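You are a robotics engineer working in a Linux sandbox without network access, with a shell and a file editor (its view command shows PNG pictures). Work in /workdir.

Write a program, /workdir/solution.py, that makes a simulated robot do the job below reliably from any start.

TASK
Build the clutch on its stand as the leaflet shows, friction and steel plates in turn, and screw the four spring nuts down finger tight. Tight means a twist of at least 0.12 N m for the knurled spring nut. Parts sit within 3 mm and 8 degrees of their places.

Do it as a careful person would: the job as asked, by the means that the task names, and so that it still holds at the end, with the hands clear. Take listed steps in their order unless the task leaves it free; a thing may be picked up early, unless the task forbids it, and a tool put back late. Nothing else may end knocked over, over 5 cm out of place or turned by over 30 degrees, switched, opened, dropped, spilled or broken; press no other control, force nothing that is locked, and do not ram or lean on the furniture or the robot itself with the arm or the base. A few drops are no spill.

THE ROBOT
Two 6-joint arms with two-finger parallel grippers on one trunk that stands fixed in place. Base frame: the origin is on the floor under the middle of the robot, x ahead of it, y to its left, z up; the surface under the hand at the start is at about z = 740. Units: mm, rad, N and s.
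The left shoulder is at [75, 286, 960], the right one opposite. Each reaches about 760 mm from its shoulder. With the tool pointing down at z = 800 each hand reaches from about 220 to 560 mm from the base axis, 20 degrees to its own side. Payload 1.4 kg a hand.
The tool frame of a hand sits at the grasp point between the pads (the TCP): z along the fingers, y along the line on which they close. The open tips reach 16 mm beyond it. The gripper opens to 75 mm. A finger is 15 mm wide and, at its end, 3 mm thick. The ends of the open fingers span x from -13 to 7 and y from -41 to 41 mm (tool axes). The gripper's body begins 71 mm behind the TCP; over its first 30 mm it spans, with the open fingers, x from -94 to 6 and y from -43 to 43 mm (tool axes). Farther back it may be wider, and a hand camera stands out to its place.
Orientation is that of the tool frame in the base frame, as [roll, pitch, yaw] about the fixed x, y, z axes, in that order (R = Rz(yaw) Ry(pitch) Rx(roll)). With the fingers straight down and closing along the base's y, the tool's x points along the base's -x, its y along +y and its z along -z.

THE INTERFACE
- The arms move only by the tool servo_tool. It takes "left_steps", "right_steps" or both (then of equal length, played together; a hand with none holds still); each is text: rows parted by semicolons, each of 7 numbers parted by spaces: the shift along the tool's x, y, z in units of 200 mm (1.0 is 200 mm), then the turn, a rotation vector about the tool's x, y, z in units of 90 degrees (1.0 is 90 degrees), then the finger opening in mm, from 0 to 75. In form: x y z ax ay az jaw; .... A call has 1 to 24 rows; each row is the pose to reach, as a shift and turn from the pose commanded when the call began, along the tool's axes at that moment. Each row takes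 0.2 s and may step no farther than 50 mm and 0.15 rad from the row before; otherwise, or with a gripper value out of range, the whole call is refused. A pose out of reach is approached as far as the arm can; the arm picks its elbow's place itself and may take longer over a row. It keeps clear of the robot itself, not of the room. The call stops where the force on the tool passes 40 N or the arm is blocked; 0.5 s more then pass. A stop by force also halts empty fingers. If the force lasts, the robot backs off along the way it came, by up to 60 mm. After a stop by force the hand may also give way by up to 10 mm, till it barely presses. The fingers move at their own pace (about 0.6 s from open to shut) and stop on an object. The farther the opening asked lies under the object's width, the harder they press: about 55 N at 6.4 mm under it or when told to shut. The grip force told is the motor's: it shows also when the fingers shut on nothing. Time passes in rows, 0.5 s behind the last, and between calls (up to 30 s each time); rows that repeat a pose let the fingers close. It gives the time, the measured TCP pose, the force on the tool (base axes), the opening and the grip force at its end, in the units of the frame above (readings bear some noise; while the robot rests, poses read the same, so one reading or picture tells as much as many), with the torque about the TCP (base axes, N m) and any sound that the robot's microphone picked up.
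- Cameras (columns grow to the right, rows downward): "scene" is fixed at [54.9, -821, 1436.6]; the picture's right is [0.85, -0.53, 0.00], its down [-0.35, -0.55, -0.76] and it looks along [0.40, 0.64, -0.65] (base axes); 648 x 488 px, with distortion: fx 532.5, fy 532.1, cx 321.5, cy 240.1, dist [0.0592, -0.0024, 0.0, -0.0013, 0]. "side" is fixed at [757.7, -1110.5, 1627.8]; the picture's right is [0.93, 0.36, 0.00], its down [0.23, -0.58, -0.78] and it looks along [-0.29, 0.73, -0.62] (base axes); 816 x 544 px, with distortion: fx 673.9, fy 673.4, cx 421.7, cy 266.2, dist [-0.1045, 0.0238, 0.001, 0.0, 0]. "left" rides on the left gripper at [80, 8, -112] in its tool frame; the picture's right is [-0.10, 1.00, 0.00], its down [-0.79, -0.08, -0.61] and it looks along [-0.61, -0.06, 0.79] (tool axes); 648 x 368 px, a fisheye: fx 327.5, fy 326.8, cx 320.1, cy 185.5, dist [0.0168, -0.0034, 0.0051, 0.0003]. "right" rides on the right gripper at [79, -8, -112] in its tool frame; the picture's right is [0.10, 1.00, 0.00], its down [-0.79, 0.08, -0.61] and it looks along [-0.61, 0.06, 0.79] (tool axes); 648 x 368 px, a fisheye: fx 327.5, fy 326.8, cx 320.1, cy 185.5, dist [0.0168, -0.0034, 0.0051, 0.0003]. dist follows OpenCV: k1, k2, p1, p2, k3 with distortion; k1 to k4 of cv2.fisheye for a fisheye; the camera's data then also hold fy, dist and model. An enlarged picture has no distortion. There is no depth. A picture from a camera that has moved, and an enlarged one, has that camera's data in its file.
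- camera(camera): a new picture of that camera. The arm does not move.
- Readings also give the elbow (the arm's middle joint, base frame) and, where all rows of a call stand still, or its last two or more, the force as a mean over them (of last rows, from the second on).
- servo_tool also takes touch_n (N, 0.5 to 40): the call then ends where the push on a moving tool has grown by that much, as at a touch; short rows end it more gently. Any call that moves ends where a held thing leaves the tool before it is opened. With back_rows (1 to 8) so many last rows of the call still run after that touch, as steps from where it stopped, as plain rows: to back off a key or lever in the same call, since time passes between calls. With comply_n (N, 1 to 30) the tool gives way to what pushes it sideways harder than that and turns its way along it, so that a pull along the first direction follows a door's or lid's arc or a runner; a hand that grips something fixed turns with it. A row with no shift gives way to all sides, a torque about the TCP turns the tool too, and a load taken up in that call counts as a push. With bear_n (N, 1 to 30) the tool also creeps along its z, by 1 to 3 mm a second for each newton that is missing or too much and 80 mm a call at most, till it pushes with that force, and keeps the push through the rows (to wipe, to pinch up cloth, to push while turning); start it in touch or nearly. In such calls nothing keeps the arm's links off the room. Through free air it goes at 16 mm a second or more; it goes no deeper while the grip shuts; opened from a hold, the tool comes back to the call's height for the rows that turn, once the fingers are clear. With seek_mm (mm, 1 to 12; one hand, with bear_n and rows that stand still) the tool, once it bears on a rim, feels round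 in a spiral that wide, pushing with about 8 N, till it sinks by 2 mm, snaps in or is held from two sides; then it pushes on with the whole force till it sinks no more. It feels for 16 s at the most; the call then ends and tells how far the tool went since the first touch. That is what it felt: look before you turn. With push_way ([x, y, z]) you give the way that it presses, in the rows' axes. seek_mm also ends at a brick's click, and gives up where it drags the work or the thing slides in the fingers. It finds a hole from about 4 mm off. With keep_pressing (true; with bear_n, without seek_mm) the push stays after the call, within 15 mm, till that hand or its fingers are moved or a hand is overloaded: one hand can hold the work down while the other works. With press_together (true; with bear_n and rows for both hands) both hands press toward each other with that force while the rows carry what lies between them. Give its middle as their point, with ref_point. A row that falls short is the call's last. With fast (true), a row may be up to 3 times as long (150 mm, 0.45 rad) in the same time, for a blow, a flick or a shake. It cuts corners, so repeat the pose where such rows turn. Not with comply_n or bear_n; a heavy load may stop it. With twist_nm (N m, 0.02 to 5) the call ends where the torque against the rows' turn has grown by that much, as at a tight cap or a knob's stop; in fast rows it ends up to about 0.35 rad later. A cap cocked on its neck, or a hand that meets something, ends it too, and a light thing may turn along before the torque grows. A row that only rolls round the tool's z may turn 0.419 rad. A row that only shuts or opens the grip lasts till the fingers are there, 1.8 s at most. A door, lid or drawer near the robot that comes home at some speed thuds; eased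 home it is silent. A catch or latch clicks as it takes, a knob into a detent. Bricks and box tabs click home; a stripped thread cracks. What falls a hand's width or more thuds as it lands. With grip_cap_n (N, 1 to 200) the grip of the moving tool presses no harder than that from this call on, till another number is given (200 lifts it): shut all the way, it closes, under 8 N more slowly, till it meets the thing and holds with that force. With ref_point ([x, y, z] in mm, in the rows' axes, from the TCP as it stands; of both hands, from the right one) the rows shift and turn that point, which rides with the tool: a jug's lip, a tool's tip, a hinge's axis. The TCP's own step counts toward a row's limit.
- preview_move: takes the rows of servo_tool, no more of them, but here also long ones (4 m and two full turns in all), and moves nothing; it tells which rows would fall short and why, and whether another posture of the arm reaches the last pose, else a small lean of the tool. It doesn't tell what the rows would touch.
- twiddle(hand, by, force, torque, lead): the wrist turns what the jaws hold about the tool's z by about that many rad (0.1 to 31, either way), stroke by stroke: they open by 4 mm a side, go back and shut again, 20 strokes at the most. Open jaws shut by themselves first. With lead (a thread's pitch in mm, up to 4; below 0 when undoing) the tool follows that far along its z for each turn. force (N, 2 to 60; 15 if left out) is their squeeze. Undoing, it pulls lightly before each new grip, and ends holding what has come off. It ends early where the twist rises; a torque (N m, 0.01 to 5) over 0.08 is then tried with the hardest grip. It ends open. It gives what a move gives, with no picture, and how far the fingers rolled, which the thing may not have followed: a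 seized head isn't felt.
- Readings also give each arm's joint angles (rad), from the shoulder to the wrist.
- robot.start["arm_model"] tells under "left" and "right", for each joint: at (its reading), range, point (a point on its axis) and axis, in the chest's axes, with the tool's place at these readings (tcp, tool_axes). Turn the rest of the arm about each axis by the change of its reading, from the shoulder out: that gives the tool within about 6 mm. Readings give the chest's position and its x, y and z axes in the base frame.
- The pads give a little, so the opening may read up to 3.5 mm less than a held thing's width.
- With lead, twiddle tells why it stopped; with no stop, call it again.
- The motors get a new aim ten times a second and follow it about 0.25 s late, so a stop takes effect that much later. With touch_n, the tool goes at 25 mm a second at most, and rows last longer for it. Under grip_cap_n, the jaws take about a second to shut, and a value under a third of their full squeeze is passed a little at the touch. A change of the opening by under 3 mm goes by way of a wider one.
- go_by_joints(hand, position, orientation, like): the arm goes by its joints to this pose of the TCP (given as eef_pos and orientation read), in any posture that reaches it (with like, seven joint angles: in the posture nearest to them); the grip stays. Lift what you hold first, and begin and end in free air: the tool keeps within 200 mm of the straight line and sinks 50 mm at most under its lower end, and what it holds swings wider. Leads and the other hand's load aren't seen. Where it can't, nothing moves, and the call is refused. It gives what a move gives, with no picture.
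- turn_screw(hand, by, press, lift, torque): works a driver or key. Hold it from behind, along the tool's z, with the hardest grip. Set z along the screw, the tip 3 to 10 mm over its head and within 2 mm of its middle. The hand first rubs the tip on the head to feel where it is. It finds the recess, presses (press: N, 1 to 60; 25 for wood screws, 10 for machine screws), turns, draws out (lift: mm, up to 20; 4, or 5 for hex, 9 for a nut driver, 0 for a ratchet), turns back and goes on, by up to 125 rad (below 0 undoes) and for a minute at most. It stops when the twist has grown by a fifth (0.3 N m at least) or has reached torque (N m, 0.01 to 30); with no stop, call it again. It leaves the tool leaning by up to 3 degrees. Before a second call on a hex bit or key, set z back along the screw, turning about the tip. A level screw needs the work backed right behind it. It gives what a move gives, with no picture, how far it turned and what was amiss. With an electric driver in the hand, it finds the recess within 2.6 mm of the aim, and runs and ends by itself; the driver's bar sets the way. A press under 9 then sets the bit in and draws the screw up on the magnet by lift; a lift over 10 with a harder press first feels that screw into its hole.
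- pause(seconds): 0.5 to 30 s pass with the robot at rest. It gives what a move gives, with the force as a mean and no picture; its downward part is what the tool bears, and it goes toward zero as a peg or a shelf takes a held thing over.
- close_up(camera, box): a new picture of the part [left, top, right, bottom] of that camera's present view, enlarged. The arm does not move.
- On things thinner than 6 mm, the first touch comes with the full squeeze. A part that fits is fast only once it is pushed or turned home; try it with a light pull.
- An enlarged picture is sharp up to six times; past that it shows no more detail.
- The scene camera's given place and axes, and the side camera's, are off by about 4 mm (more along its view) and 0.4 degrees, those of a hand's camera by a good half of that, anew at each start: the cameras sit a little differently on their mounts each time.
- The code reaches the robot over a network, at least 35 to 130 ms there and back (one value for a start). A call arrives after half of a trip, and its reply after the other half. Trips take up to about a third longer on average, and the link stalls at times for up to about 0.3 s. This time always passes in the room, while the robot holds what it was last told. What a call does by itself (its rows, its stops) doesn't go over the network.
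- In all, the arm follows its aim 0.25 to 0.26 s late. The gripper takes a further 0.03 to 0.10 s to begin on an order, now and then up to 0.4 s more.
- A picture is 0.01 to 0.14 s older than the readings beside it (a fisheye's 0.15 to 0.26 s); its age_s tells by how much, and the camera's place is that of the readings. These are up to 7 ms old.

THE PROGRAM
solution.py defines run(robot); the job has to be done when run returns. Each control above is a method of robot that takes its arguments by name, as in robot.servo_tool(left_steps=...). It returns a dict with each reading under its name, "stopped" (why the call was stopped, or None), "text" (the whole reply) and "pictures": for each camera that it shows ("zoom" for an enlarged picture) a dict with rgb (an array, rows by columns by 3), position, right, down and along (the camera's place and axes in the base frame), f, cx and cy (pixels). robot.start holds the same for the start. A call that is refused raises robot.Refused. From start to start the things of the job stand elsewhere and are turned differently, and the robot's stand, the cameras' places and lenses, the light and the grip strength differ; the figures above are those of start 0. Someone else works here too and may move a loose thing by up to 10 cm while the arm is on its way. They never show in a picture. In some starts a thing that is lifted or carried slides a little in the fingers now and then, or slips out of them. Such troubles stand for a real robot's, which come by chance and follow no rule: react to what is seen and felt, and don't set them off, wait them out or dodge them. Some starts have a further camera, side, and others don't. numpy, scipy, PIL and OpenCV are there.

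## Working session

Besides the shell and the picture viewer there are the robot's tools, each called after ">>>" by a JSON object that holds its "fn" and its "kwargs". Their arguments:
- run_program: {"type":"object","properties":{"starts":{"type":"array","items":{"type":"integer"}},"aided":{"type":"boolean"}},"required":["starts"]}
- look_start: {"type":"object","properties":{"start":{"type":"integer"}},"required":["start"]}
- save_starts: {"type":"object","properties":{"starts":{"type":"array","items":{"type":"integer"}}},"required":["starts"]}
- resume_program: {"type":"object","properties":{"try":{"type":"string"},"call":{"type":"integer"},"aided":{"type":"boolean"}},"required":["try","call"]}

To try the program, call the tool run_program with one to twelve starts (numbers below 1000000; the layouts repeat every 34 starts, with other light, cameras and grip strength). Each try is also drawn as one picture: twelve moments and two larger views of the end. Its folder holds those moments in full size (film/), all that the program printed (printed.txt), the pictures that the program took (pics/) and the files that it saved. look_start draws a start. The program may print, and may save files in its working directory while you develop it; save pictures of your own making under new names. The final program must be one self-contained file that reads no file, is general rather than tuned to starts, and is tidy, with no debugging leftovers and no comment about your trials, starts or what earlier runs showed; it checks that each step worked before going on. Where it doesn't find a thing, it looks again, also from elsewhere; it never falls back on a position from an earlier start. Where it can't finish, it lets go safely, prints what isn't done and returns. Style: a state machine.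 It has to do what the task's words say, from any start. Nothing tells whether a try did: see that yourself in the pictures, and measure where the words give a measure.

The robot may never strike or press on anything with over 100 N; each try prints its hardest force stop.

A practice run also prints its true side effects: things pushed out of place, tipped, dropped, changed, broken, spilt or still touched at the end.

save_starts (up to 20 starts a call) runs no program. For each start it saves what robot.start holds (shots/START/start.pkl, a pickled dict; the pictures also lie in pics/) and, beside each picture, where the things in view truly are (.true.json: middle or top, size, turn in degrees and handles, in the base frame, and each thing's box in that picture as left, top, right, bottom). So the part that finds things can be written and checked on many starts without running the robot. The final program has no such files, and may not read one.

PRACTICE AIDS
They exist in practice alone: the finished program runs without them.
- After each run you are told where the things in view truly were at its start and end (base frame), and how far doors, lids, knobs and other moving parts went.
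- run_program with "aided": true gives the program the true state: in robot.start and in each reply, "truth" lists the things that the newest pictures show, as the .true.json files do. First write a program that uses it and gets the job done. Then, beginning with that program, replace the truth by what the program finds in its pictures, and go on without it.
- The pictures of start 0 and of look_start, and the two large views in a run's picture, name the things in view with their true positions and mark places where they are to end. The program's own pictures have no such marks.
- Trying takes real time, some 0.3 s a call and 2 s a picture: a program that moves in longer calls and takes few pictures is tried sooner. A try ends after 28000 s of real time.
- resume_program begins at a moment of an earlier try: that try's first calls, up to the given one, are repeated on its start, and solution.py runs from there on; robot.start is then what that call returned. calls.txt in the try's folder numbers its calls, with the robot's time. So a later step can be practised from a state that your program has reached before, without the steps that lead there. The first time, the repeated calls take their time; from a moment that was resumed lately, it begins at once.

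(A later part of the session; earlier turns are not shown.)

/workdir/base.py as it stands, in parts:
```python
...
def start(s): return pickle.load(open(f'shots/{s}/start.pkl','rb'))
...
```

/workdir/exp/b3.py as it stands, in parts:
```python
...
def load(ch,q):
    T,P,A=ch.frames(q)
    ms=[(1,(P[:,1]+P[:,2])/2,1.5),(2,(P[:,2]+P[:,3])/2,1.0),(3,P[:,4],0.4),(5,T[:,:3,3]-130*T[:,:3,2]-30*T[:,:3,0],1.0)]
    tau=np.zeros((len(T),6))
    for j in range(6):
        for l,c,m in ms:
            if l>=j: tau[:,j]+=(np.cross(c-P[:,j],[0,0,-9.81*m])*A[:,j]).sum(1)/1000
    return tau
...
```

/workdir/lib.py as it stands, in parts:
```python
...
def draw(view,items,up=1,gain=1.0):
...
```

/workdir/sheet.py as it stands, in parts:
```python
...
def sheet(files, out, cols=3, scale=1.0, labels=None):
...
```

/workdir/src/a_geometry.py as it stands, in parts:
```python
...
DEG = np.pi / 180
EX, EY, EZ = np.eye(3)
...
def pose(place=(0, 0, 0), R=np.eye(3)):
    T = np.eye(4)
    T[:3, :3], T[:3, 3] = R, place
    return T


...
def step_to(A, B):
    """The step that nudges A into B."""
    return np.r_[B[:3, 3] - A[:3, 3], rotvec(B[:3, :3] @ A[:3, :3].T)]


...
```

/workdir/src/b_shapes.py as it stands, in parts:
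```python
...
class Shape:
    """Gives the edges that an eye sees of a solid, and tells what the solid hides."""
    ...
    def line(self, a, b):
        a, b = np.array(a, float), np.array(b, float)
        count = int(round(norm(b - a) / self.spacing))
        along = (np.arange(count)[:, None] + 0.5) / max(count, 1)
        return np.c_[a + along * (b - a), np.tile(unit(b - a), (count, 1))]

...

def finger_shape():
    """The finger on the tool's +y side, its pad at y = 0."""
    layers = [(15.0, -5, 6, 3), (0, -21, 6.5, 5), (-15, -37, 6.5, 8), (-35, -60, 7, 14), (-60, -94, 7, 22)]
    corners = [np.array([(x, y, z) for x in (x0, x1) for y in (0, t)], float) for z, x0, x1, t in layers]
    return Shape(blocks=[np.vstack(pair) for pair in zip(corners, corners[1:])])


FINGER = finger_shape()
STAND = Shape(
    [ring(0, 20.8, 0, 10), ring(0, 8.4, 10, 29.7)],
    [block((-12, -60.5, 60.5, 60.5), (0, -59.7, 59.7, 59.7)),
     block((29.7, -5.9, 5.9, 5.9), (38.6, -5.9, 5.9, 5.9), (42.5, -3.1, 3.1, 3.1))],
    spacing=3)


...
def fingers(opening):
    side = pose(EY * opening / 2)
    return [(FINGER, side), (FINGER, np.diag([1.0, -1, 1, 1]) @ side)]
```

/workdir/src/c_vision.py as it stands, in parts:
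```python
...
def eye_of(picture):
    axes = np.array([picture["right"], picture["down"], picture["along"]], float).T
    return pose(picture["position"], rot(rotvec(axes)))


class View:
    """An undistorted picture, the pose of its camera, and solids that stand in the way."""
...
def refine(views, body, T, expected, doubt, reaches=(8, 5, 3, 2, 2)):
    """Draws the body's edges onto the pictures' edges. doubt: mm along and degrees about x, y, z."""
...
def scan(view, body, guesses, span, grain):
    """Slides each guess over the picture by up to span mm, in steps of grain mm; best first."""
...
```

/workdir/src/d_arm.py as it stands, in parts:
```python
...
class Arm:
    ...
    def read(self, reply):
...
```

```bash
cd /workdir && cat exp/g1.py exp/shapes0.py lib.py mock.py build.py base.py tr.py
```

```text
import pickle
np.set_printoptions(precision=2,suppress=True,linewidth=200)
D=[]
def snap(a,tag,**kw):
    raw={}
    cu=a.robot.close_up
    v=a.look(**{k:kw.pop(k) for k in ('point','radius','box') if k in kw})
    D.append(dict(tag=tag,side=a.side,links=a.links,q=a.q,opening=a.opening,tool=a.tool,eye=v.eye,mount=a.mount,**kw,pic=a.robot.last)); return v
class Rec:
    def __init__(s,r): s.r=r; s.start=r.start; s.servo_tool=r.servo_tool; s.camera=r.camera
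    def close_up(s,**kw):
        r=s.r.close_up(**kw); s.last=r['pictures']['zoom']; return r
def calibrate(arms,obs,S0):
    def res(x):
        S=pose(x[18:21])@spin(x[21]); r=[]
        for k,a in enumerate(arms):
            o=[(l,M) for s,l,M in obs if s==a.side]
            if not o: continue
            T=pose(x[9*k+6:9*k+9])@a.chain.tool(np.array([l for l,_ in o])+x[9*k:9*k+6]*DEG)@a.mount
            r+=[step_to(S,t@M)/[2,2,2,.4*DEG,.4*DEG,.4*DEG] for t,(_,M) in zip(T,o)]
        return np.r_[np.ravel(r),x[:18]/np.tile([1,1,1,4,4,4,3,3,3],2)]
    x=least_squares(res,np.r_[np.zeros(18),S0[:3,3],0],loss='soft_l1').x
    for k,a in enumerate(arms): a.offsets=x[9*k:9*k+6]*DEG; a.shift=x[9*k+6:9*k+9]
    return pose(x[18:21])@spin(x[21]),x
def run(robot):
    TR=robot.start['truth']; robot=Rec(robot)
    R=Arm(robot,'right'); L=Arm(robot,'left'); arms=[R,L]
    w=[t for t in TR if t['name']=='thrust washer'][0]['centre']
    S=pose([w[0]+187,w[1]-112,762.]); obs=[]
    def park(a):
        s=1 if a.side=='left' else -1
        a.travel(a.angles_for([hand_pose([200,s*560,1000],yaw=s*60)])[0])
    def go(a,Ts):
        q,ok=a.solve(Ts)
        if not ok.any(): return False
        a.travel(q[ok.argmax()]); return True
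    for a,b in ((L,R),(R,L)):
        park(b)
        az=np.degrees(np.arctan2(S[1,3]-a.chain.points[0,1],S[0,3]-60))
        for yaw,tilt,lean in ((0,10,0),(-35,20,10),(35,20,-10),(0,-10,0),(-50,0,-15),(50,0,15),(0,35,0)):
            if not go(a,[hand_pose(S[:3,3],az+yaw*k,tilt+dt,lean*k)@pose([-x,0,-z]) for dt in(0,10,20) for k in (1,.6) for x,z in ((-40,135),(-60,190))]): continue
            v=snap(a,'cal',point=S[:3,3]+[0,0,10],radius=125 if len([o for o in obs if o[0]==a.side])<2 else 100)
            c=scan(v,alone(STAND),[S@spin(y) for y in (-6,0,6)],70,3)[0]
            f=refine([v],alone(STAND),c.T,c.T,[20,20,20,5,5,5],(24,16,10,6,3,2,2))
            if f.match>0.3: obs.append((a.side,a.links,inv(v.eye)@f.T)); S,x=calibrate(arms,obs,S)
            else: print('bad',a.side,f.match)
        ys=(340,110) if a is L else (-120,-360,-600)
        for k,y in enumerate(ys):
            for x in (270,430,590)[::(-1)**k]:
                if go(a,[hand_pose([x,y,750],yaw,t)@pose([30,0,-h]) for h in (250,210) for t in (0,15,-15,30) for yaw in (0,np.degrees(np.arctan2(y-a.chain.points[0,1],x-60)))]):
                    snap(a,'survey',box=[140,0,507,367])
                else: print('no survey',x,y)
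    print('S',S[:3,3],x if 0 else '',R.offsets/DEG,L.offsets/DEG,R.shift,L.shift)
    things=[(t['name'],np.array(t['centre']),max(t['size']),t) for t in TR]
    for d in [d for d in D if d['tag']=='survey']:
        v=View(d['pic'],d['eye']); m=(v.rgb[...,2]>1.6*v.rgb[...,0]+15).astype(np.uint8)
        nl,lab,st,ce=cv2.connectedComponentsWithStats(m)
        for k in range(1,nl):
            p=v.at_height(ce[k],756)[0]
            if st[k,4]>100 and p[0]<S[0,3]+150 and all(norm(p-t[1])>25 for t in things if t[0]=='nut'): things.append(('nut',p,16,None))
    now=R; seen={}
    for name,c,size,t in sorted(things,key=lambda t:t[1][1]):
        seen[name]=seen.get(name,0)+1
        if name in('friction plate','steel plate','clutch spring') and seen[name]>2 and not t['tilt']: continue
        a=L if c[1]>0 else R
        if a is not now: park(now); now=a
        az=np.degrees(np.arctan2(c[1]-a.chain.points[0,1],c[0]-60)); up=75 if size>60 else 55
        for tilts,dy in (((35,25,15,0),-15),((0,-15,10,20,45),25)):
            if c[0]>S[0,3]+50: tilts=(30,40)
            if c[0]>S[0,3]+120: up=75
            Ts=[hand_pose(c+[0,0,up],az+dy*k,tl) for tl in tilts for k in (1,0)]
            q,ok=a.solve(Ts)
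            if not ok.any(): continue
            if norm(a.tool[:2,3]-c[:2])>60 and a.tool[2,3]<860: go(a,[raised(a.tool,60),raised(a.tool,40)])
            if norm(a.tool[:2,3]-c[:2])>60: go(a,[raised(Ts[ok.argmax()],h) for h in (60,40)])
            a.travel(q[ok.argmax()]); snap(a,name,point=c,radius=size*0.6+22,t=t,c=c)
    go(now,[raised(now.tool,80),raised(now.tool,50)]); park(L)
    pickle.dump(dict(D=D,S=S,truth=TR,cal={a.side:(a.offsets,a.shift,a.mount) for a in arms},model=robot.start['arm_model']),open('g1.pkl','wb'))
    if robot.start['pictures']['scene']['position'][2]<0: return
    a=R; rng=np.random.default_rng(0); B=hand_pose(S[:3,3]+[-20,0,130],20,35); go(a,[B]); E=[]
    for i in range(8):
        T=nudged(B,np.r_[rng.normal(0,2,3),rng.normal(0,.01,3)]); e=[]
        for k in range(3):
            a.settle(T,raised(T,-20),1); e.append(step_to(T,a.tool)[:3])
        q0=a.links; g=a.angles_for([raised(T,-h) for h in (5,10,15,20,20)]); a.send(a.aim+g-a.angles_for([T])[0])
        print(*e,'down',step_to(raised(T,-20),a.tool)/[1,1,1,DEG,DEG,DEG],(a.aim-a.q)/DEG)
        a.travel(a.angles_for([B])[0])
def basket(gr=58,gz=5.25,fz=8,fl=54,br=15.75,bi=13.25,bz=18,mi=50.55,mo=54.25,ei=48.85,eo=52.25,ew=13.2,ft=28.5,ch=2.5,cw=2.5,ci=1.5,rv=32.55,rr=3.9):
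    def half(s):
        return np.array([(x,s*y,z) for z,cut,thin in((fz,0,0),(ft-ch,0,0),(ft,cw,ci)) for x,y in((mi+thin,0),(mo,0),(ei+thin+cut*0.2,ew-cut),(eo+cut*0.2,ew+0.7-cut))])
    blocks=around(8,half(1),22.5)+around(8,half(-1),22.5)
    riv=[(rv*np.cos(a),rv*np.sin(a),rr,fz+0.5) for a in np.arange(8)*np.pi/4]
    return Shape([ring(bi,gr,0,gz),ring(bi,br,gz,bz),ring(br,fl,gz,fz)],blocks,riv,spacing=2.5)
def hub(fr=49.75,fz=3.75,dr=34,di=32,dz=18.5,wz=16.5,tr=38.3,tw=3.75,tz=14.75,sq=6.5,px=18.75,pr=4.5,pz=40.75,sr=3,sz=52.25):
    posts=[ring(0,r,z0,z1,sx*px,sy*px) for sx in(-1,1) for sy in(-1,1) for r,z0,z1 in((pr,wz,pz),(sr,pz+1.5,sz))]
    teeth=around(12,block((fz,dr-1,tr,tw),(tz,dr-1,tr,tw),(dz,dr-1,dr+1,0.3)))
    sqr=around(4,np.array([(sq,-sq,wz),(sq,sq,wz)]))
    return Shape([ring(0,fr,0,fz),ring(di,dr,fz,dz),ring(0,di,fz,wz)]+posts,teeth,lines=sqr,spacing=2.5)
def friction(ro=49.75,ri=40,t=3,tr=55.2,tw=6,t0=0.7,t1=2.5):
    return Shape([ring(ri,ro,0,t)],around(8,block((t0,ro-1,tr,tw),(t1,ro-1,tr,tw))),spacing=2)
def steel(ro=49.5,ri=39.5,t=1.6,tr=36.3,w0=4.8,w1=4.5):
    tooth=np.array([(r,s*w,z) for r,w in((tr,w0),(ri+0.3,w1)) for s in(-1,1) for z in(0,t)])
    return Shape([ring(ri,ro,0,t)],around(12,tooth,15),spacing=2)
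def pressure(ro=49.5,dz=7,br=17.5,bi=15,bz=17,rz=12.2,cr=9,hx=18.9,hr=5.3,r0=30.3,r1=46.7,rw=1.25,rh=1.2):
    holes=[(sx*hx,sy*hx,hr,dz) for sx in(-1,1) for sy in(-1,1)]
    ribs=around(4,block((dz,r0,r1,rw),(dz+rh,r0,r1,rw)))
    return Shape([ring(cr,ro,0,dz),ring(bi,br,dz,bz),ring(cr,bi,dz,rz)],ribs,holes,spacing=2)
def bush(ro=12,ri=8.85,h=18): return Shape([ring(ri,ro,0,h)],spacing=1)
def washer(ro=16,ri=8.8,h=2): return Shape([ring(ri,ro,0,h)],spacing=1)
def bearing(ro=14,ri=6,h=8,a=8,b=12): return Shape([ring(ri,ro,0,h)],circles=[(0,0,r,z) for r in(a,b) for z in(0,h)],spacing=1)
def spring(ro=7.3,ri=5.5,h=20): return Shape([ring(ri,ro,0,h)],spacing=0.8)
def nut(ro=8,ri=3.0,h=12): return Shape([ring(ri,ro,0,h)],spacing=0.8)
def pin(sr=5.5,sz=10,ro=9,hz=18): return Shape([ring(0,sr,0,sz),ring(0,ro,sz,hz)],spacing=0.8)
B={'clutch basket':(basket,45,29),'clutch hub':(hub,90,53),'friction plate':(friction,45,3),'steel plate':(steel,30,2),'pressure plate':(pressure,90,17),'bronze bush':(bush,0,18),'thrust washer':(washer,0,2),'release bearing':(bearing,0,8),'clutch spring':(spring,0,20),'nut':(nut,0,12),'lifter pin':(pin,0,20)}
"""dev: exec the source modules into one namespace, plus drawing helpers"""
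import glob as _g
for _f in sorted(_g.glob('/workdir/src/[a-z]_*.py')): exec(compile(open(_f).read(),_f,'exec'))
import pickle,sys,time,json,glob,os
from sheet import sheet
np.set_printoptions(precision=2,suppress=True,linewidth=200)
def draw(view,items,up=1,gain=1.0):
    im=np.clip(view.rgb*gain,0,255).astype(np.uint8)
    if up!=1: im=cv2.resize(im,None,fx=up,fy=up,interpolation=cv2.INTER_CUBIC)
    for body,T in items:
        P,px,n=view.outline(body,T)
        if not len(P): continue
        off,st=view.nearest_edges(px,n,2)
        for u,o,s in zip(px,off,st):
            c=(0,255,0) if s>0 and abs(o)<1.0 else (255,0,255)
            x,y=np.round((u+0.5)*up-0.5).astype(int); im[y:y+1+(up>1),x:x+1+(up>1)]=c
    return im
def one(shape): return [(shape,np.eye(4))]
def tune(build,params,data,doubt=[20,20,20,5,5,5],steps=(1.0,0.5,0.25),fixed=(),others=None):
    """data: list of [view,T]; coordinate search of the dimensions"""
    def total(p,keep=False):
        try: b=one(build(**p)); s=0
        except Exception: return 0
        for x in data:
            f=refine([x[0]],b,x[1],x[1],doubt,(3,2)); s+=f.match
            if keep: x[1]=f.T
        return s/len(data)
    best=total(params,True)
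    for st in steps:
        for k in params:
            if k in fixed: continue
            for sg in (1,-1):
                moved=False
                for _ in range(4):
                    p=dict(params); p[k]+=sg*st; s=total(p)
                    if s>best+1e-4: params=p; best=s; moved=True
                    else: break
                if moved: break
            best=total(params,True)
    print('%.3f'%best,{k:round(v,2) for k,v in params.items()},flush=True)
    return params
import sys,runpy,os,tempfile
sys.path.insert(0,'/workdir/exp'); sys.path.insert(0,'/workdir')
from core0 import *
from base import start
from tr import truth
class Refused(Exception): pass
class Mock:
    Refused=Refused
    def __init__(s,n):
        s.start=start(n); s.start['truth']=truth(n); s.t=0; s.n=0; s.pics=0
        s.ch={h:Chain(s.start['arm_model'][h]) for h in('left','right')}
        s.q={h:s.ch[h].q0.copy() for h in s.ch}; s.T={h:s.ch[h].T0.copy() for h in s.ch}; s.jaw={h:75 for h in s.ch}
    def reply(s):
        s.n+=1; r=dict(stopped=None,text='',t=s.t,pictures={},truth=s.start['truth'])
        for h in s.ch:
            r.update({h+'_eef_pos':list(s.T[h][:3,3]),h+'_orientation':list(Rot.from_matrix(s.T[h][:3,:3]).as_euler('xyz')),h+'_joint angles':list(np.insert(s.q[h],2,0)),h+'_ft_force':[0,0,0],h+'_ft_torque':[0,0,0],h+'_opening':s.jaw[h],h+'_gripper_force':0})
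        return r
    def servo_tool(s,**kw):
        for h in s.ch:
            if h+'_steps' not in kw: continue
            rows=np.array([[float(x) for x in r.split()] for r in kw[h+'_steps'].split(';')]); assert len(rows)<=24
            T0=s.T[h]; P=T0
            for r in rows:
                T=T0@pose(rotv(r[3:6]*np.pi/2),r[:3]*200); D=np.linalg.inv(P)@T; P=T
                k=3 if kw.get('fast') else 1
                assert np.linalg.norm(D[:3,3])<=50*k and np.linalg.norm(vrot(D[:3,:3]))<=0.15*k and 0<=r[6]<=75,'row too long'
                q=s.ch[h].ik(T,s.q[h])
                if q is None: print('MOCK: unreachable',h,T[:3,3])
                else: s.q[h]=q
                s.t+=0.2
            s.T[h]=T; s.jaw[h]=r[6]
        s.t+=0.5; return s.reply()
    def pause(s,seconds): s.t+=seconds; return s.reply()
    def preview_move(s,**kw): return dict(text='')
    def twiddle(s,**kw): return s.reply()
    def camera(s,camera):
        p=dict(s.start['pictures'][camera]); s.pics+=1
        if camera in s.ch:
            C=s.T[camera]@np.linalg.inv(s.ch[camera].T0)@campose(p); p.update(position=C[:3,3],right=C[:3,0],down=C[:3,1],along=C[:3,2])
        return dict(pictures={camera:p},text='',truth=s.start['truth'])
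    def close_up(s,camera,box):
        r=s.camera(camera); r['pictures']={'zoom':r['pictures'][camera]}; return r
if __name__=='__main__':
    for n in sys.argv[1:]:
        os.chdir('/workdir'); m=Mock(int(n)); os.chdir(tempfile.mkdtemp())
        runpy.run_path('/workdir/solution.py')['run'](m); print('mock ok',m.t,m.n,m.pics)
import sys,glob
s=''.join(open(f).read() for f in sorted(glob.glob('/workdir/src/[a-z]_*.py')))
for f in sys.argv[1:]: s+=open(f).read()
open('/workdir/solution.py','w').write(s)
import pickle, json, numpy as np, cv2
from scipy.spatial.transform import Rotation as Rot
np.set_printoptions(precision=2,suppress=True,linewidth=180)
def start(s): return pickle.load(open(f'shots/{s}/start.pkl','rb'))
def loadpic(f):
    p=json.load(open(f[:-4]+'.json')); p['rgb']=cv2.imread(f)[:,:,::-1].copy(); return p
def camR(p): return np.array([p['right'],p['down'],p['along']],float).T
def ray(p,uv):
    uv=np.asarray(uv,float).reshape(-1,1,2)
    K=np.array([[p['f'],0,p['cx']],[0,p.get('fy',p['f']),p['cy']],[0,0,1.]])
    if p.get('model')=='fisheye': n=cv2.fisheye.undistortPoints(uv,K,np.array(p['dist'],float))
    else: n=cv2.undistortPoints(uv,K,np.array(p.get('dist',[0,0,0,0,0]),float))
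    d=np.c_[n.reshape(-1,2),np.ones(len(n))]@camR(p).T
    return d/np.linalg.norm(d,axis=1,keepdims=True)
def onplane(p,uv,z):
    d=ray(p,uv); o=np.array(p['position'],float)
    return o+d*((z-o[2])/d[:,2:3])
import json,glob,sys
def truth(s):
    T={}
    for f in sorted(glob.glob(f'shots/{s}/pics/*.true.json')):
        for t in json.load(open(f))['things']:
            T[(t['name'],tuple(t['centre']))]=t
    return list(T.values())
if __name__=='__main__':
    for s in range(34):
        T=truth(s)
        print('---',s)
        print('; '.join(f"{t['name'].replace('clutch ','')[:6]} {int(t['centre'][0])},{int(t['centre'][1])},{int(t['centre'][2])} y{int(t['yaw'])}"+(f" TILT{t['tilt']}" if t['tilt'] else '') for t in sorted(T,key=lambda t:t['name'])))
```

View /workdir/start0/pics/000_scene.png

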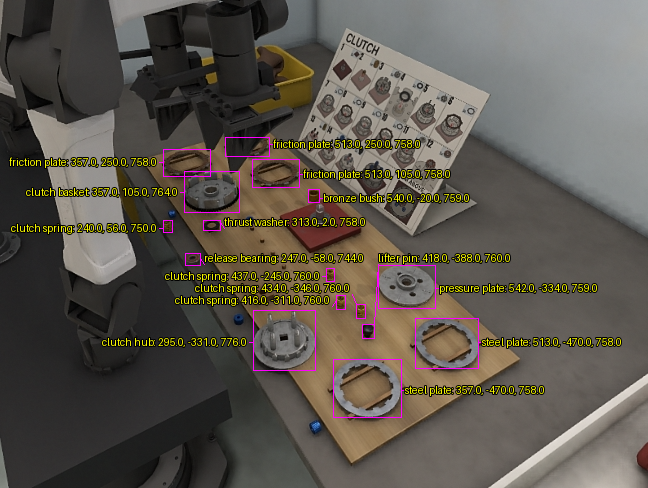

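```bash
cd /workdir && ls runs runs/009_start0 v | head -120; python3 tr.py | head -24; cat sheet.py; python3 -c "
from base import *
s=start(0); print(s.keys()); print(s['arm_model']['right']); print(s['text'][:1500])"
```

```text
runs:
003_start0
004_start0
005_start0
005_start19
006_start0
007_start1
007_start19
007_start2
008_start1
008_start19
008_start2
009_start0
009_start5
010_start5
011_start5

runs/009_start0:
calls.txt
film
film.png
g1.pkl
pics
printed.txt
solution.py

v:
a.png
b.png
--- 0
bronze 540,-20,759 y-179; basket 357,105,764 y-90; hub 295,-331,776 y158; spring 240,56,750 y-15; spring 434,-346,760 y-107; spring 416,-311,760 y-122; spring 437,-245,760 y157; fricti 513,105,758 y-90; fricti 513,250,758 y-90; fricti 357,250,758 y-90; lifter 418,-388,760 y16; pressu 542,-334,759 y31; releas 247,-58,744 y67; steel  513,-470,758 y-90; steel  357,-470,758 y-90; thrust 313,2,758 y-90
--- 1
bronze 554,44,759 y83; basket 457,155,764 y-90; hub 457,-275,776 y-90; spring 355,-68,750 y-109; spring 378,-239,760 y59; spring 338,-133,750 y119; spring 501,-89,760 y-80; fricti 613,155,758 y-90; fricti 613,300,758 y-90; fricti 457,300,758 y-90; lifter 512,-125,760 y57; pressu 636,-263,759 y-108; releas 645,-156,754 y-35; steel  613,-420,758 y-90; steel  457,-420,758 y-90; thrust 413,52,758 y-90
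--- 2
bronze 363,-153,759 y131; basket 357,155,764 y-90; hub 326,-247,776 y-178; spring 413,-52,760 y-32; spring 367,-92,760 y92; spring 296,-110,760 y22; spring 604,-366,750 y-169; fricti 513,155,758 y-90; fricti 513,300,758 y-90; fricti 357,300,758 y-90; lifter 646,-78,748 y93 TILT76; pressu 532,-271,759 y-164; releas 252,-160,744 y169; steel  513,-420,758 y-90; steel  357,-420,758 y-90; thrust 313,52,758 y-90
--- 3
bronze 396,-143,759 y9; basket 357,55,764 y-90; hub 341,-394,776 y-80; spring 254,-1,750 y63; spring 253,31,750 y-68; spring 253,71,750 y13; spring 577,-334,760 y8; fricti 513,55,758 y-90; fricti 513,200,758 y-90; fricti 357,200,758 y-90; lifter 382,-277,760 y70; pressu 490,-288,759 y175; releas 271,-508,752 y163 TILT43; steel  513,-520,758 y-90; steel  357,-520,758 y-90; thrust 313,-48,758 y-90
--- 4
bronze 264,-219,754 y95 TILT34; basket 357,105,764 y-90; hub 291,-327,776 y145; spring 260,151,750 y95; spring 390,-124,760 y8; spring 245,24,750 y-149; spring 289,-155,760 y-64; fricti 513,105,758 y-90; fricti 513,250,758 y-90; fricti 357,250,758 y-90; lifter 555,-213,760 y16; pressu 494,-297,759 y87; releas 471,-18,754 y-131; steel  513,-470,758 y-90; steel  357,-470,758 y-90; thrust 313,2,758 y-90
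--- 5
bronze 387,-57,759 y54; basket 307,55,764 y-90; hub 307,-375,776 y-90; spring 210,57,750 y-101; spring 206,-336,747 y91 TILT90; spring 531,-75,760 y51; spring 489,-252,760 y117; fricti 463,55,758 y-90; fricti 463,200,758 y-90; fricti 307,200,758 y-90; lifter 404,-287,760 y-121; pressu 466,-395,759 y171; releas 222,-427,752 y118 TILT45; steel  463,-520,758 y-90; steel  307,-520,758 y-90; thrust 263,-48,758 y-90
--- 6
bronze 293,63,749 y-130; basket 424,118,764 y174; hub 397,-323,776 y149; spring 315,179,750 y-76; spring 298,-219,750 y-69; spring 644,-178,760 y64; spring 577,-243,760 y-94; fricti 563,105,758 y-90; fricti 563,250,758 y-90; fricti 407,250,758 y-90; lifter 603,-9,760 y-97; pressu 563,-325,759 y-90; releas 294,-331,744 y-169; steel  563,-470,758 y-90; steel  407,-470,758 y-90; thrust 363,2,758 y-90
--- 7
bronze 352,23,749 y13; basket 457,55,764 y-90; hub 457,-375,776 y-90; spring 641,-52,760 y-85; spring 353,-75,747 y-91 TILT90; spring 339,-59,750 y-54; spring 359,-226,750 y-142; fricti 613,55,758 y-90; fricti 613,200,758 y-90; fricti 457,200,758 y-90; lifter 686,-340,760 y-110; pressu 613,-375,759 y-90; releas 517,-294,754 y17; steel  613,-520,758 y-90; steel  457,-520,758 y-90; thrust 413,-48,758 y-90
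--- 8
bronze 564,123,752 y-88 TILT90; basket 330,55,764 y-94; hub 290,-338,776 y-84; spring 323,-201,760 y39; spring 207,-283,750 y-18; spring 380,-246,760 y-26; spring 446,-297,760 y-150; fricti 463,55,758 y-90; fricti 463,200,758 y-90; fricti 307,200,758 y-90; lifter 492,-371,760 y75; pressu 243,-151,759 y-89; releas 321,-251,754 y84; steel  463,-520,758 y-90; steel  307,-520,758 y-90; thrust 263,-48,758 y-90
--- 9
bronze 311,-290,749 y179; basket 407,5,764 y-90; hub 407,-425,776 y-90; spring 298,-257,747 y-90 TILT90; spring 327,99,760 y3; spring 443,-106,760 y-28; spring 362,-299,760 y-118; fricti 563,5,758 y-90; fricti 563,150,758 y-90; fricti 407,150,758 y-90; lifter 585,-105,760 y-30; pressu 596,-447,759 y174; releas 451,-217,754 y-122; steel  563,-570,758 y-90; steel  407,-570,758 y-90; thrust 363,-98,758 y-90
--- 10
bronze 390,-218,759 y-5; basket 457,55,764 y-90; hub 433,-381,776 y167; spring 532,-43,760 y-128; spring 341,71,750 y81; spring 424,-298,760 y180; spring 448,-184,760 y140; fricti 613,55,758 y-90; fricti 613,200,758 y-90; fricti 457,200,758 y-90; lifter 341,-84,750 y1; pressu 633,-390,759 y16; releas 686,-57,754 y19; steel  613,-520,758 y-90; steel  457,-520,758 y-90; thrust 413,-48,758 y-90
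--- 11
bronze 261,-213,749 y-131; basket 357,155,764 y-90; hub 355,-249,776 y170; spring 380,-145,760 y-123; spring 246,-172,750 y-111; spring 435,-177,760 y2; spring 306,-7,760 y24; fricti 513,155,758 y-90; fricti 513,300,758 y-90; fricti 357,300,758 y-90; lifter 401,-27,760 y-23; pressu 513,-275,759 y-90; releas 376,70,754 y-178; steel  513,-420,758 y-90; steel  357,-420,758 y-90; thrust 313,52,758 y-90
import sys, numpy as np
from PIL import Image, ImageDraw
def sheet(files, out, cols=3, scale=1.0, labels=None):
    ims=[Image.open(f).convert('RGB') if isinstance(f,str) else Image.fromarray(f) for f in files]
    ims=[i.resize((int(i.width*scale),int(i.height*scale)),Image.LANCZOS) for i in ims]
    w=max(i.width for i in ims); h=max(i.height for i in ims)
    rows=(len(ims)+cols-1)//cols
    S=Image.new('RGB',(w*cols,h*rows))
    d=ImageDraw.Draw(S)
    for k,i in enumerate(ims):
        S.paste(i,((k%cols)*w,(k//cols)*h))
        l=labels[k] if labels else (files[k][-28:] if isinstance(files[k],str) else str(k))
        d.text(((k%cols)*w+3,(k//cols)*h+3),str(l),fill=(255,255,0))
    S.save(out)
if __name__=='__main__':
    sheet(sys.argv[4:],sys.argv[1],int(sys.argv[2]),float(sys.argv[3]))
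dict_keys(['stopped', 'text', 't', 'left_eef_pos', 'left_orientation', 'left_ft_force', 'left_ft_torque', 'left_opening', 'left_gripper_force', 'left_joint angles', 'left_elbow', 'right_eef_pos', 'right_orientation', 'right_ft_force', 'right_ft_torque', 'right_opening', 'right_gripper_force', 'right_joint angles', 'right_elbow', 'chest position', 'chest axes', 'pictures', 'arm_model'])
{'at': [0.45431, 0.13369, 0.0, 1.5125, 1.48929, 1.56504, 0.45361], 'range': [[-2.58309, 3.01942], [-1.53589, 2.05949], [0.0, 0.0], [0.03491, 3.05433], [-1.53589, 1.53589], [0.03491, 3.10669], [-2.05949, 2.05949]], 'point': [[60.0, -300.0, -40.9], [78.0, -291.2, 0.0], [78.0, -291.2, 0.0], [109.6, -275.8, 261.6], [333.2, -166.6, 303.0], [369.1, -149.1, 229.3], [333.7, -166.1, 193.7]], 'axis': [[0.0, 0.0, 1.0], [-0.4388, 0.8986, 0.0], [0.0, 0.0, 0.0], [-0.4388, 0.8986, 0.0], [-0.4388, 0.8986, 0.0], [-0.8986, -0.4388, -0.0061], [0.003, 0.0078, -1.0]], 'slides': [False, False, False, False, False, False, False], 'tcp': [290.1, -165.1, 62.6], 'tool_axes': [[-1.0, -0.0006, -0.003], [-0.0006, 1.0, 0.0078], [0.003, 0.0078, -1.0]]}
t: 0.0
left_eef_pos: [264.1, 65.2, 971.4]
left_orientation: [-3.131, -0.002, 3.14]
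left_ft_force: [0.3, -0.1, -0.6]
left_ft_torque: [0.0, -0.03, -0.03]
left_opening: 75.0
left_gripper_force: 0.0
left_joint angles: [0.754, 0.262, 0.0, 1.564, 1.311, 1.562, 0.752]
left_elbow: [123.8, 239.8, 1217.7]
right_eef_pos: [290.2, -165.0, 1022.5]
right_orientation: [3.134, 0.004, -3.14]
right_ft_force: [0.2, -0.1, 0.6]
right_ft_torque: [-0.01, -0.03, -0.03]
right_opening: 74.8
right_gripper_force: 0.1
right_joint angles: [0.454, 0.134, 0.0, 1.513, 1.489, 1.566, 0.454]
right_elbow: [109.7, -272.5, 1222.9]
chest position: [-0.0, 0.2, 960.1]
chest axes: [[1.0, 0.0004, 0.0], [-0.0004, 1.0, 0.0], [0.0, 0.0, 1.0]]
```

```bash
cd /workdir && cat > exp/c1.py <<'E'
exec(open('lib.py').read())
ims=[]
for s in (0,5):
    G=pickle.load(open(f'runs/009_start{s}/g1.pkl','rb'))
    for side in ('left','right'):
        D=[d for d in G['D'] if d['tag']=='survey' and d['side']==side]
        m=np.max([d['pic']['rgb'] for d in D],0) if s==0 else np.mean([d['pic']['rgb'] for d in D],0).astype(np.uint8)
        p=dict(D[0]['pic']); p['rgb']=(255*(m/255.)**0.6).astype(np.uint8)
        v=View(p,inv(D[0]['tool'])@D[0]['eye']); print(D[0]['opening'],p['f'],v.eye[:3,3])
        ims.append(draw(v,[(fingers(75),np.eye(4))]))
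sheet(ims,'v/a.png',2)
E
python3 exp/c1.py
```

```text
75.0 455.8 [  79.53    6.95 -111.6 ]
74.8 455.8 [  79.67   -6.96 -111.7 ]
74.8 455.8 [  79.46    7.36 -111.55]
75.3 455.8 [  80.07   -6.98 -111.5 ]
```

View /workdir/v/a.png

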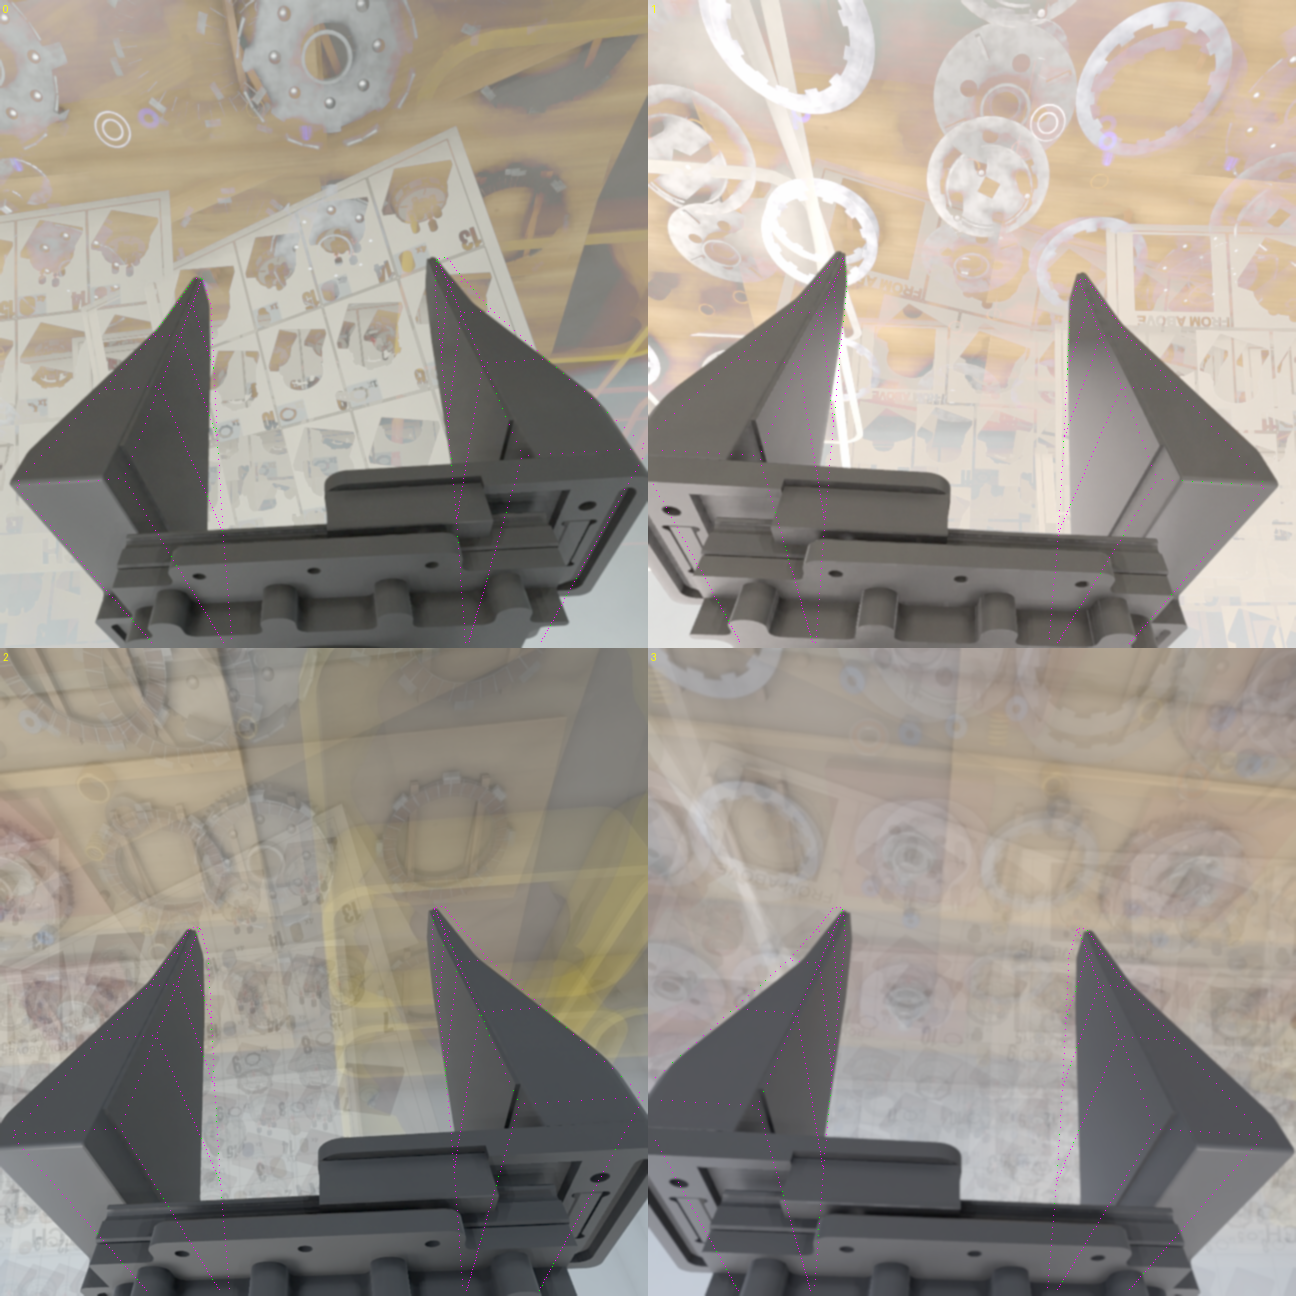

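```bash
cd /workdir && cat > exp/c2.py <<'E'
exec(open('lib.py').read())
data=[]
for s in (0,5):
    G=pickle.load(open(f'runs/009_start{s}/g1.pkl','rb'))
    for side in ('left','right'):
        D=[d for d in G['D'] if d['tag']=='survey' and d['side']==side]
        m=np.mean([d['pic']['rgb'] for d in D],0)
        p=dict(D[0]['pic']); p['rgb']=m
        data.append([View(p,inv(D[0]['tool'])@D[0]['eye']),np.eye(4)])
Z=(15.5,13,0,-12,-30,-48)
def mk(p):
    cs=[np.array([(x,y,z) for x in (p[f'a{k}'],p[f'b{k}']) for y in (0,p[f't{k}'])],float) for k,z in enumerate((p['z0'],)+Z[1:])]
    return cs
def body(p):
    cs=mk(p)
    lines=[(a[i],b[i]) for a,b in zip(cs,cs[1:]) for i in (0,2,3)]+[(cs[0][2],cs[0][3]),(cs[0][0],cs[0][2]),(cs[0][0],cs[0][1])]
    S=Shape(blocks=[np.vstack(x) for x in zip(cs,cs[1:])],spacing=1)
    S.creases=np.vstack([S.line(*l) for l in lines])
    side=pose(EY*37.5)
    return [(S,side),(S,np.diag([1.,-1,1,1])@side)]
P=dict(z0=15.5,a0=-4,b0=5,t0=2.8,a1=-7,b1=6.5,t1=3,a2=-21,b2=6.5,t2=5,a3=-34,b3=6.5,t3=7,a4=-54,b4=6.5,t4=12.5,a5=-74,b5=6.5,t5=19)
def total(p,keep=False):
    b=body(p); s=0
    for x in data:
        f=refine([x[0]],b,x[1],np.eye(4),[3,3,3,.3,.3,.3],(10,6,3,2) if keep else (3,2)); s+=f.match
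        if keep: x[1]=f.T
    return s/4
best=total(P,True)
for st in (2,1,.5,.25,.25):
    for k in P:
        if k in('z0','b1','b2','b3','b4','b5'): continue
        for sg in (1,-1):
            moved=False
            for _ in range(4):
                p=dict(P); p[k]+=sg*st*(2 if k[0]=='a' and k>'a1' else 1)
                try: s=total(p)
                except Exception: s=0
                if s>best+1e-4: P=p; best=s; moved=True
                else: break
            if moved: break
    best=total(P,True); print(best,P,flush=True)
for x in data: print(step_to(np.eye(4),x[1])/[1,1,1,DEG,DEG,DEG])
sheet([draw(x[0],[(body(P),x[1])],2,1.5)[400:1100] for x in data[1:3]],'v/a.png',1)
E
time python3 exp/c2.py
```

```text
0.3547257877165971 {'z0': 15.5, 'a0': -2, 'b0': 5, 't0': 2.8, 'a1': -7, 'b1': 6.5, 't1': 3, 'a2': -17, 'b2': 6.5, 't2': 5, 'a3': -26, 'b3': 6.5, 't3': 7, 'a4': -54, 'b4': 6.5, 't4': 14.5, 'a5': -58, 'b5': 6.5, 't5': 21}
0.42158542038894153 {'z0': 15.5, 'a0': -2, 'b0': 6, 't0': 2.8, 'a1': -7, 'b1': 6.5, 't1': 3, 'a2': -19, 'b2': 6.5, 't2': 5, 'a3': -26, 'b3': 6.5, 't3': 7, 'a4': -46, 'b4': 6.5, 't4': 14.5, 'a5': -50, 'b5': 6.5, 't5': 22}
0.45123024955793967 {'z0': 15.5, 'a0': -2, 'b0': 6, 't0': 2.8, 'a1': -7, 'b1': 6.5, 't1': 2.5, 'a2': -19, 'b2': 6.5, 't2': 5, 'a3': -26, 'b3': 6.5, 't3': 7, 'a4': -42.0, 'b4': 6.5, 't4': 14.5, 'a5': -49.0, 'b5': 6.5, 't5': 22}
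0.479690246091788 {'z0': 15.5, 'a0': -2, 'b0': 6, 't0': 2.55, 'a1': -7.25, 'b1': 6.5, 't1': 2.75, 'a2': -19, 'b2': 6.5, 't2': 5, 'a3': -25.5, 'b3': 6.5, 't3': 7, 'a4': -40.0, 'b4': 6.5, 't4': 14.5, 'a5': -49.5, 'b5': 6.5, 't5': 22}
0.49186170951939373 {'z0': 15.5, 'a0': -2.25, 'b0': 6, 't0': 2.55, 'a1': -7.25, 'b1': 6.5, 't1': 2.75, 'a2': -19, 'b2': 6.5, 't2': 5, 'a3': -25.5, 'b3': 6.5, 't3': 7, 'a4': -38.5, 'b4': 6.5, 't4': 14.5, 'a5': -50.5, 'b5': 6.5, 't5': 22}
[-2.41 -2.02  4.43  0.24 -0.13 -0.09]
[ 1.13 -0.25  1.78  0.15 -0.03  0.11]
[-0.44 -1.8  -0.41 -0.13 -0.08 -0.09]
[-0.25  2.42 -1.39  0.29 -0.13 -0.07]
real	0m4.884s
user	0m4.719s
sys	0m0.256s
```

View /workdir/v/a.png

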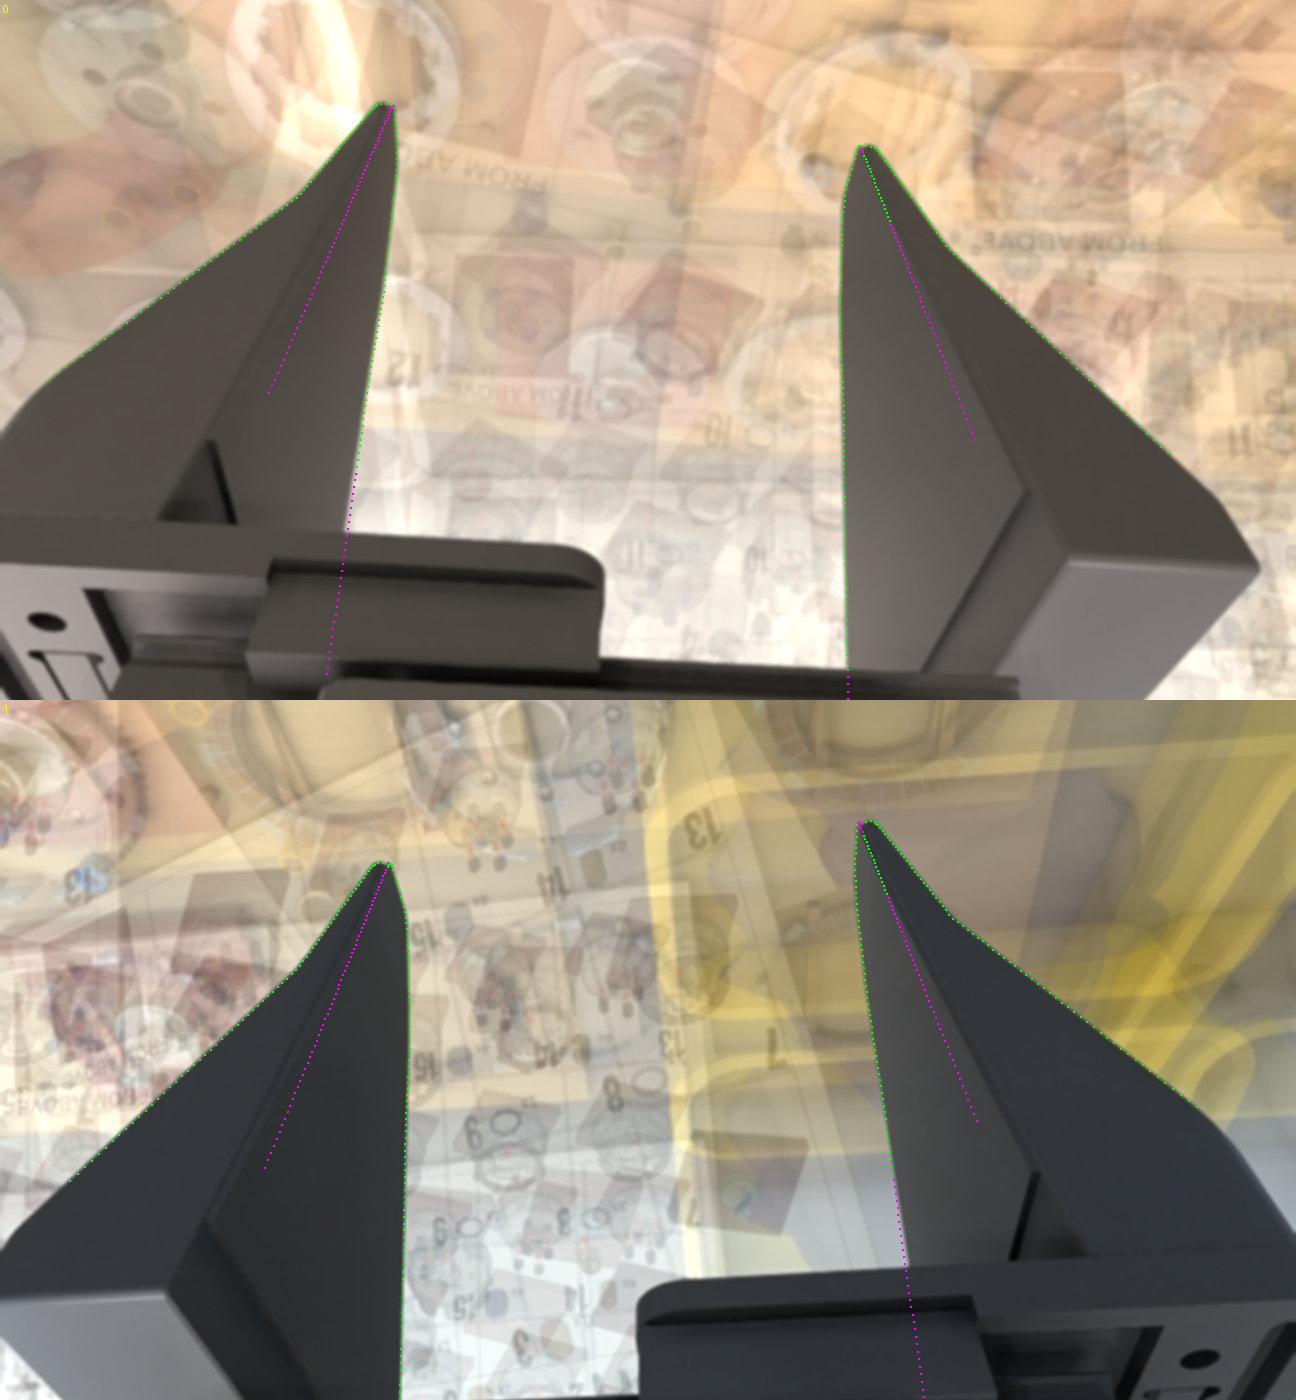

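```bash
cd /workdir && python3 - <<'E'
s=open('src/b_shapes.py').read()
a=s.index('def finger_shape'); b=s.index('FINGER = finger')
s=s[:a]+'''def finger_shape():
    """The finger on the tool's +y side as the hand camera sees it, with its pad at y = 0."""
    layers = [(15.5, -2.25, 6, 2.55), (13, -7.25, 6.5, 2.75), (0, -19, 6.5, 5), (-12, -25.5, 6.5, 7),
              (-30, -38.5, 6.5, 14.5), (-48, -50.5, 6.5, 22)]
    corners = [np.array([(x, y, z) for x in (x0, x1) for y in (0, t)], float) for z, x0, x1, t in layers]
    pairs = list(zip(corners, corners[1:]))
    shape = Shape(blocks=[np.vstack(pair) for pair in pairs], spacing=1)
    lines = [(a[3], b[3]) for a, b in pairs] + [(a[0], b[0]) for a, b in pairs[:4]]
    lines += [corners[0][ends] for ends in ([2, 3], [0, 2], [0, 1])]
    shape.creases = np.vstack([shape.line(*ends) for ends in lines])
    return shape


'''+s[b:]
open('src/b_shapes.py','w').write(s)
E
cat > exp/c3.py <<'E'
exec(open('lib.py').read())
from base import start
def pin(p,f=460):
    K=np.array([[p['f'],0,p['cx']],[0,p['fy'],p['cy']],[0,0,1.]]); N=np.array([[f,0,324],[0,f,250],[0,0,1.]])
    m=cv2.fisheye.initUndistortRectifyMap(K,np.array(p['dist'],float),np.eye(3),N,(648,500),cv2.CV_32FC1)
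    return dict(p,rgb=cv2.remap(p['rgb'],*m,cv2.INTER_CUBIC),f=f,cx=324,cy=250)
X=[]
for s in range(34):
    st=start(s)
    for side in('left','right'):
        T=pose(st[side+'_eef_pos'],Rotation.from_euler('xyz',st[side+'_orientation']).as_matrix())
        v=View(pin(st['pictures'][side]),inv(T)@eye_of(st['pictures'][side]))
        b=fingers(75)
        c=scan(v,b,[np.eye(4)],7,0.5)[0]
        f=refine([v],b,c.T,np.eye(4),[3,3,3,.3,.3,.3],(6,4,3,2,2))
        X.append(np.r_[step_to(np.eye(4),f.T)/[1,1,1,DEG,DEG,DEG],f.match,side=='left',v.eye[:3,3]])
X=np.array(X); print(np.sort(X[:,6])[:10]); 
for k in(0,1): Y=X[X[:,7]==k]; print(Y.mean(0),'\n',Y.std(0))
E
time python3 exp/c3.py
```

```text
[0.55 0.56 0.58 0.59 0.59 0.6  0.6  0.6  0.6  0.6 ]
[  -0.1    -0.01    0.11    0.13   -0.23    0.08    0.66    0.     79.6    -7.81 -111.5 ] 
 [2.04 1.21 1.97 0.13 0.16 0.09 0.05 0.   0.66 0.7  0.16]
[   0.01   -0.29   -0.25    0.04   -0.24   -0.06    0.64    1.     79.5     7.79 -111.72] 
 [1.76 1.38 2.22 0.12 0.14 0.09 0.04 0.   0.52 0.53 0.18]
real	0m6.786s
user	0m4.600s
sys	0m0.769s
```

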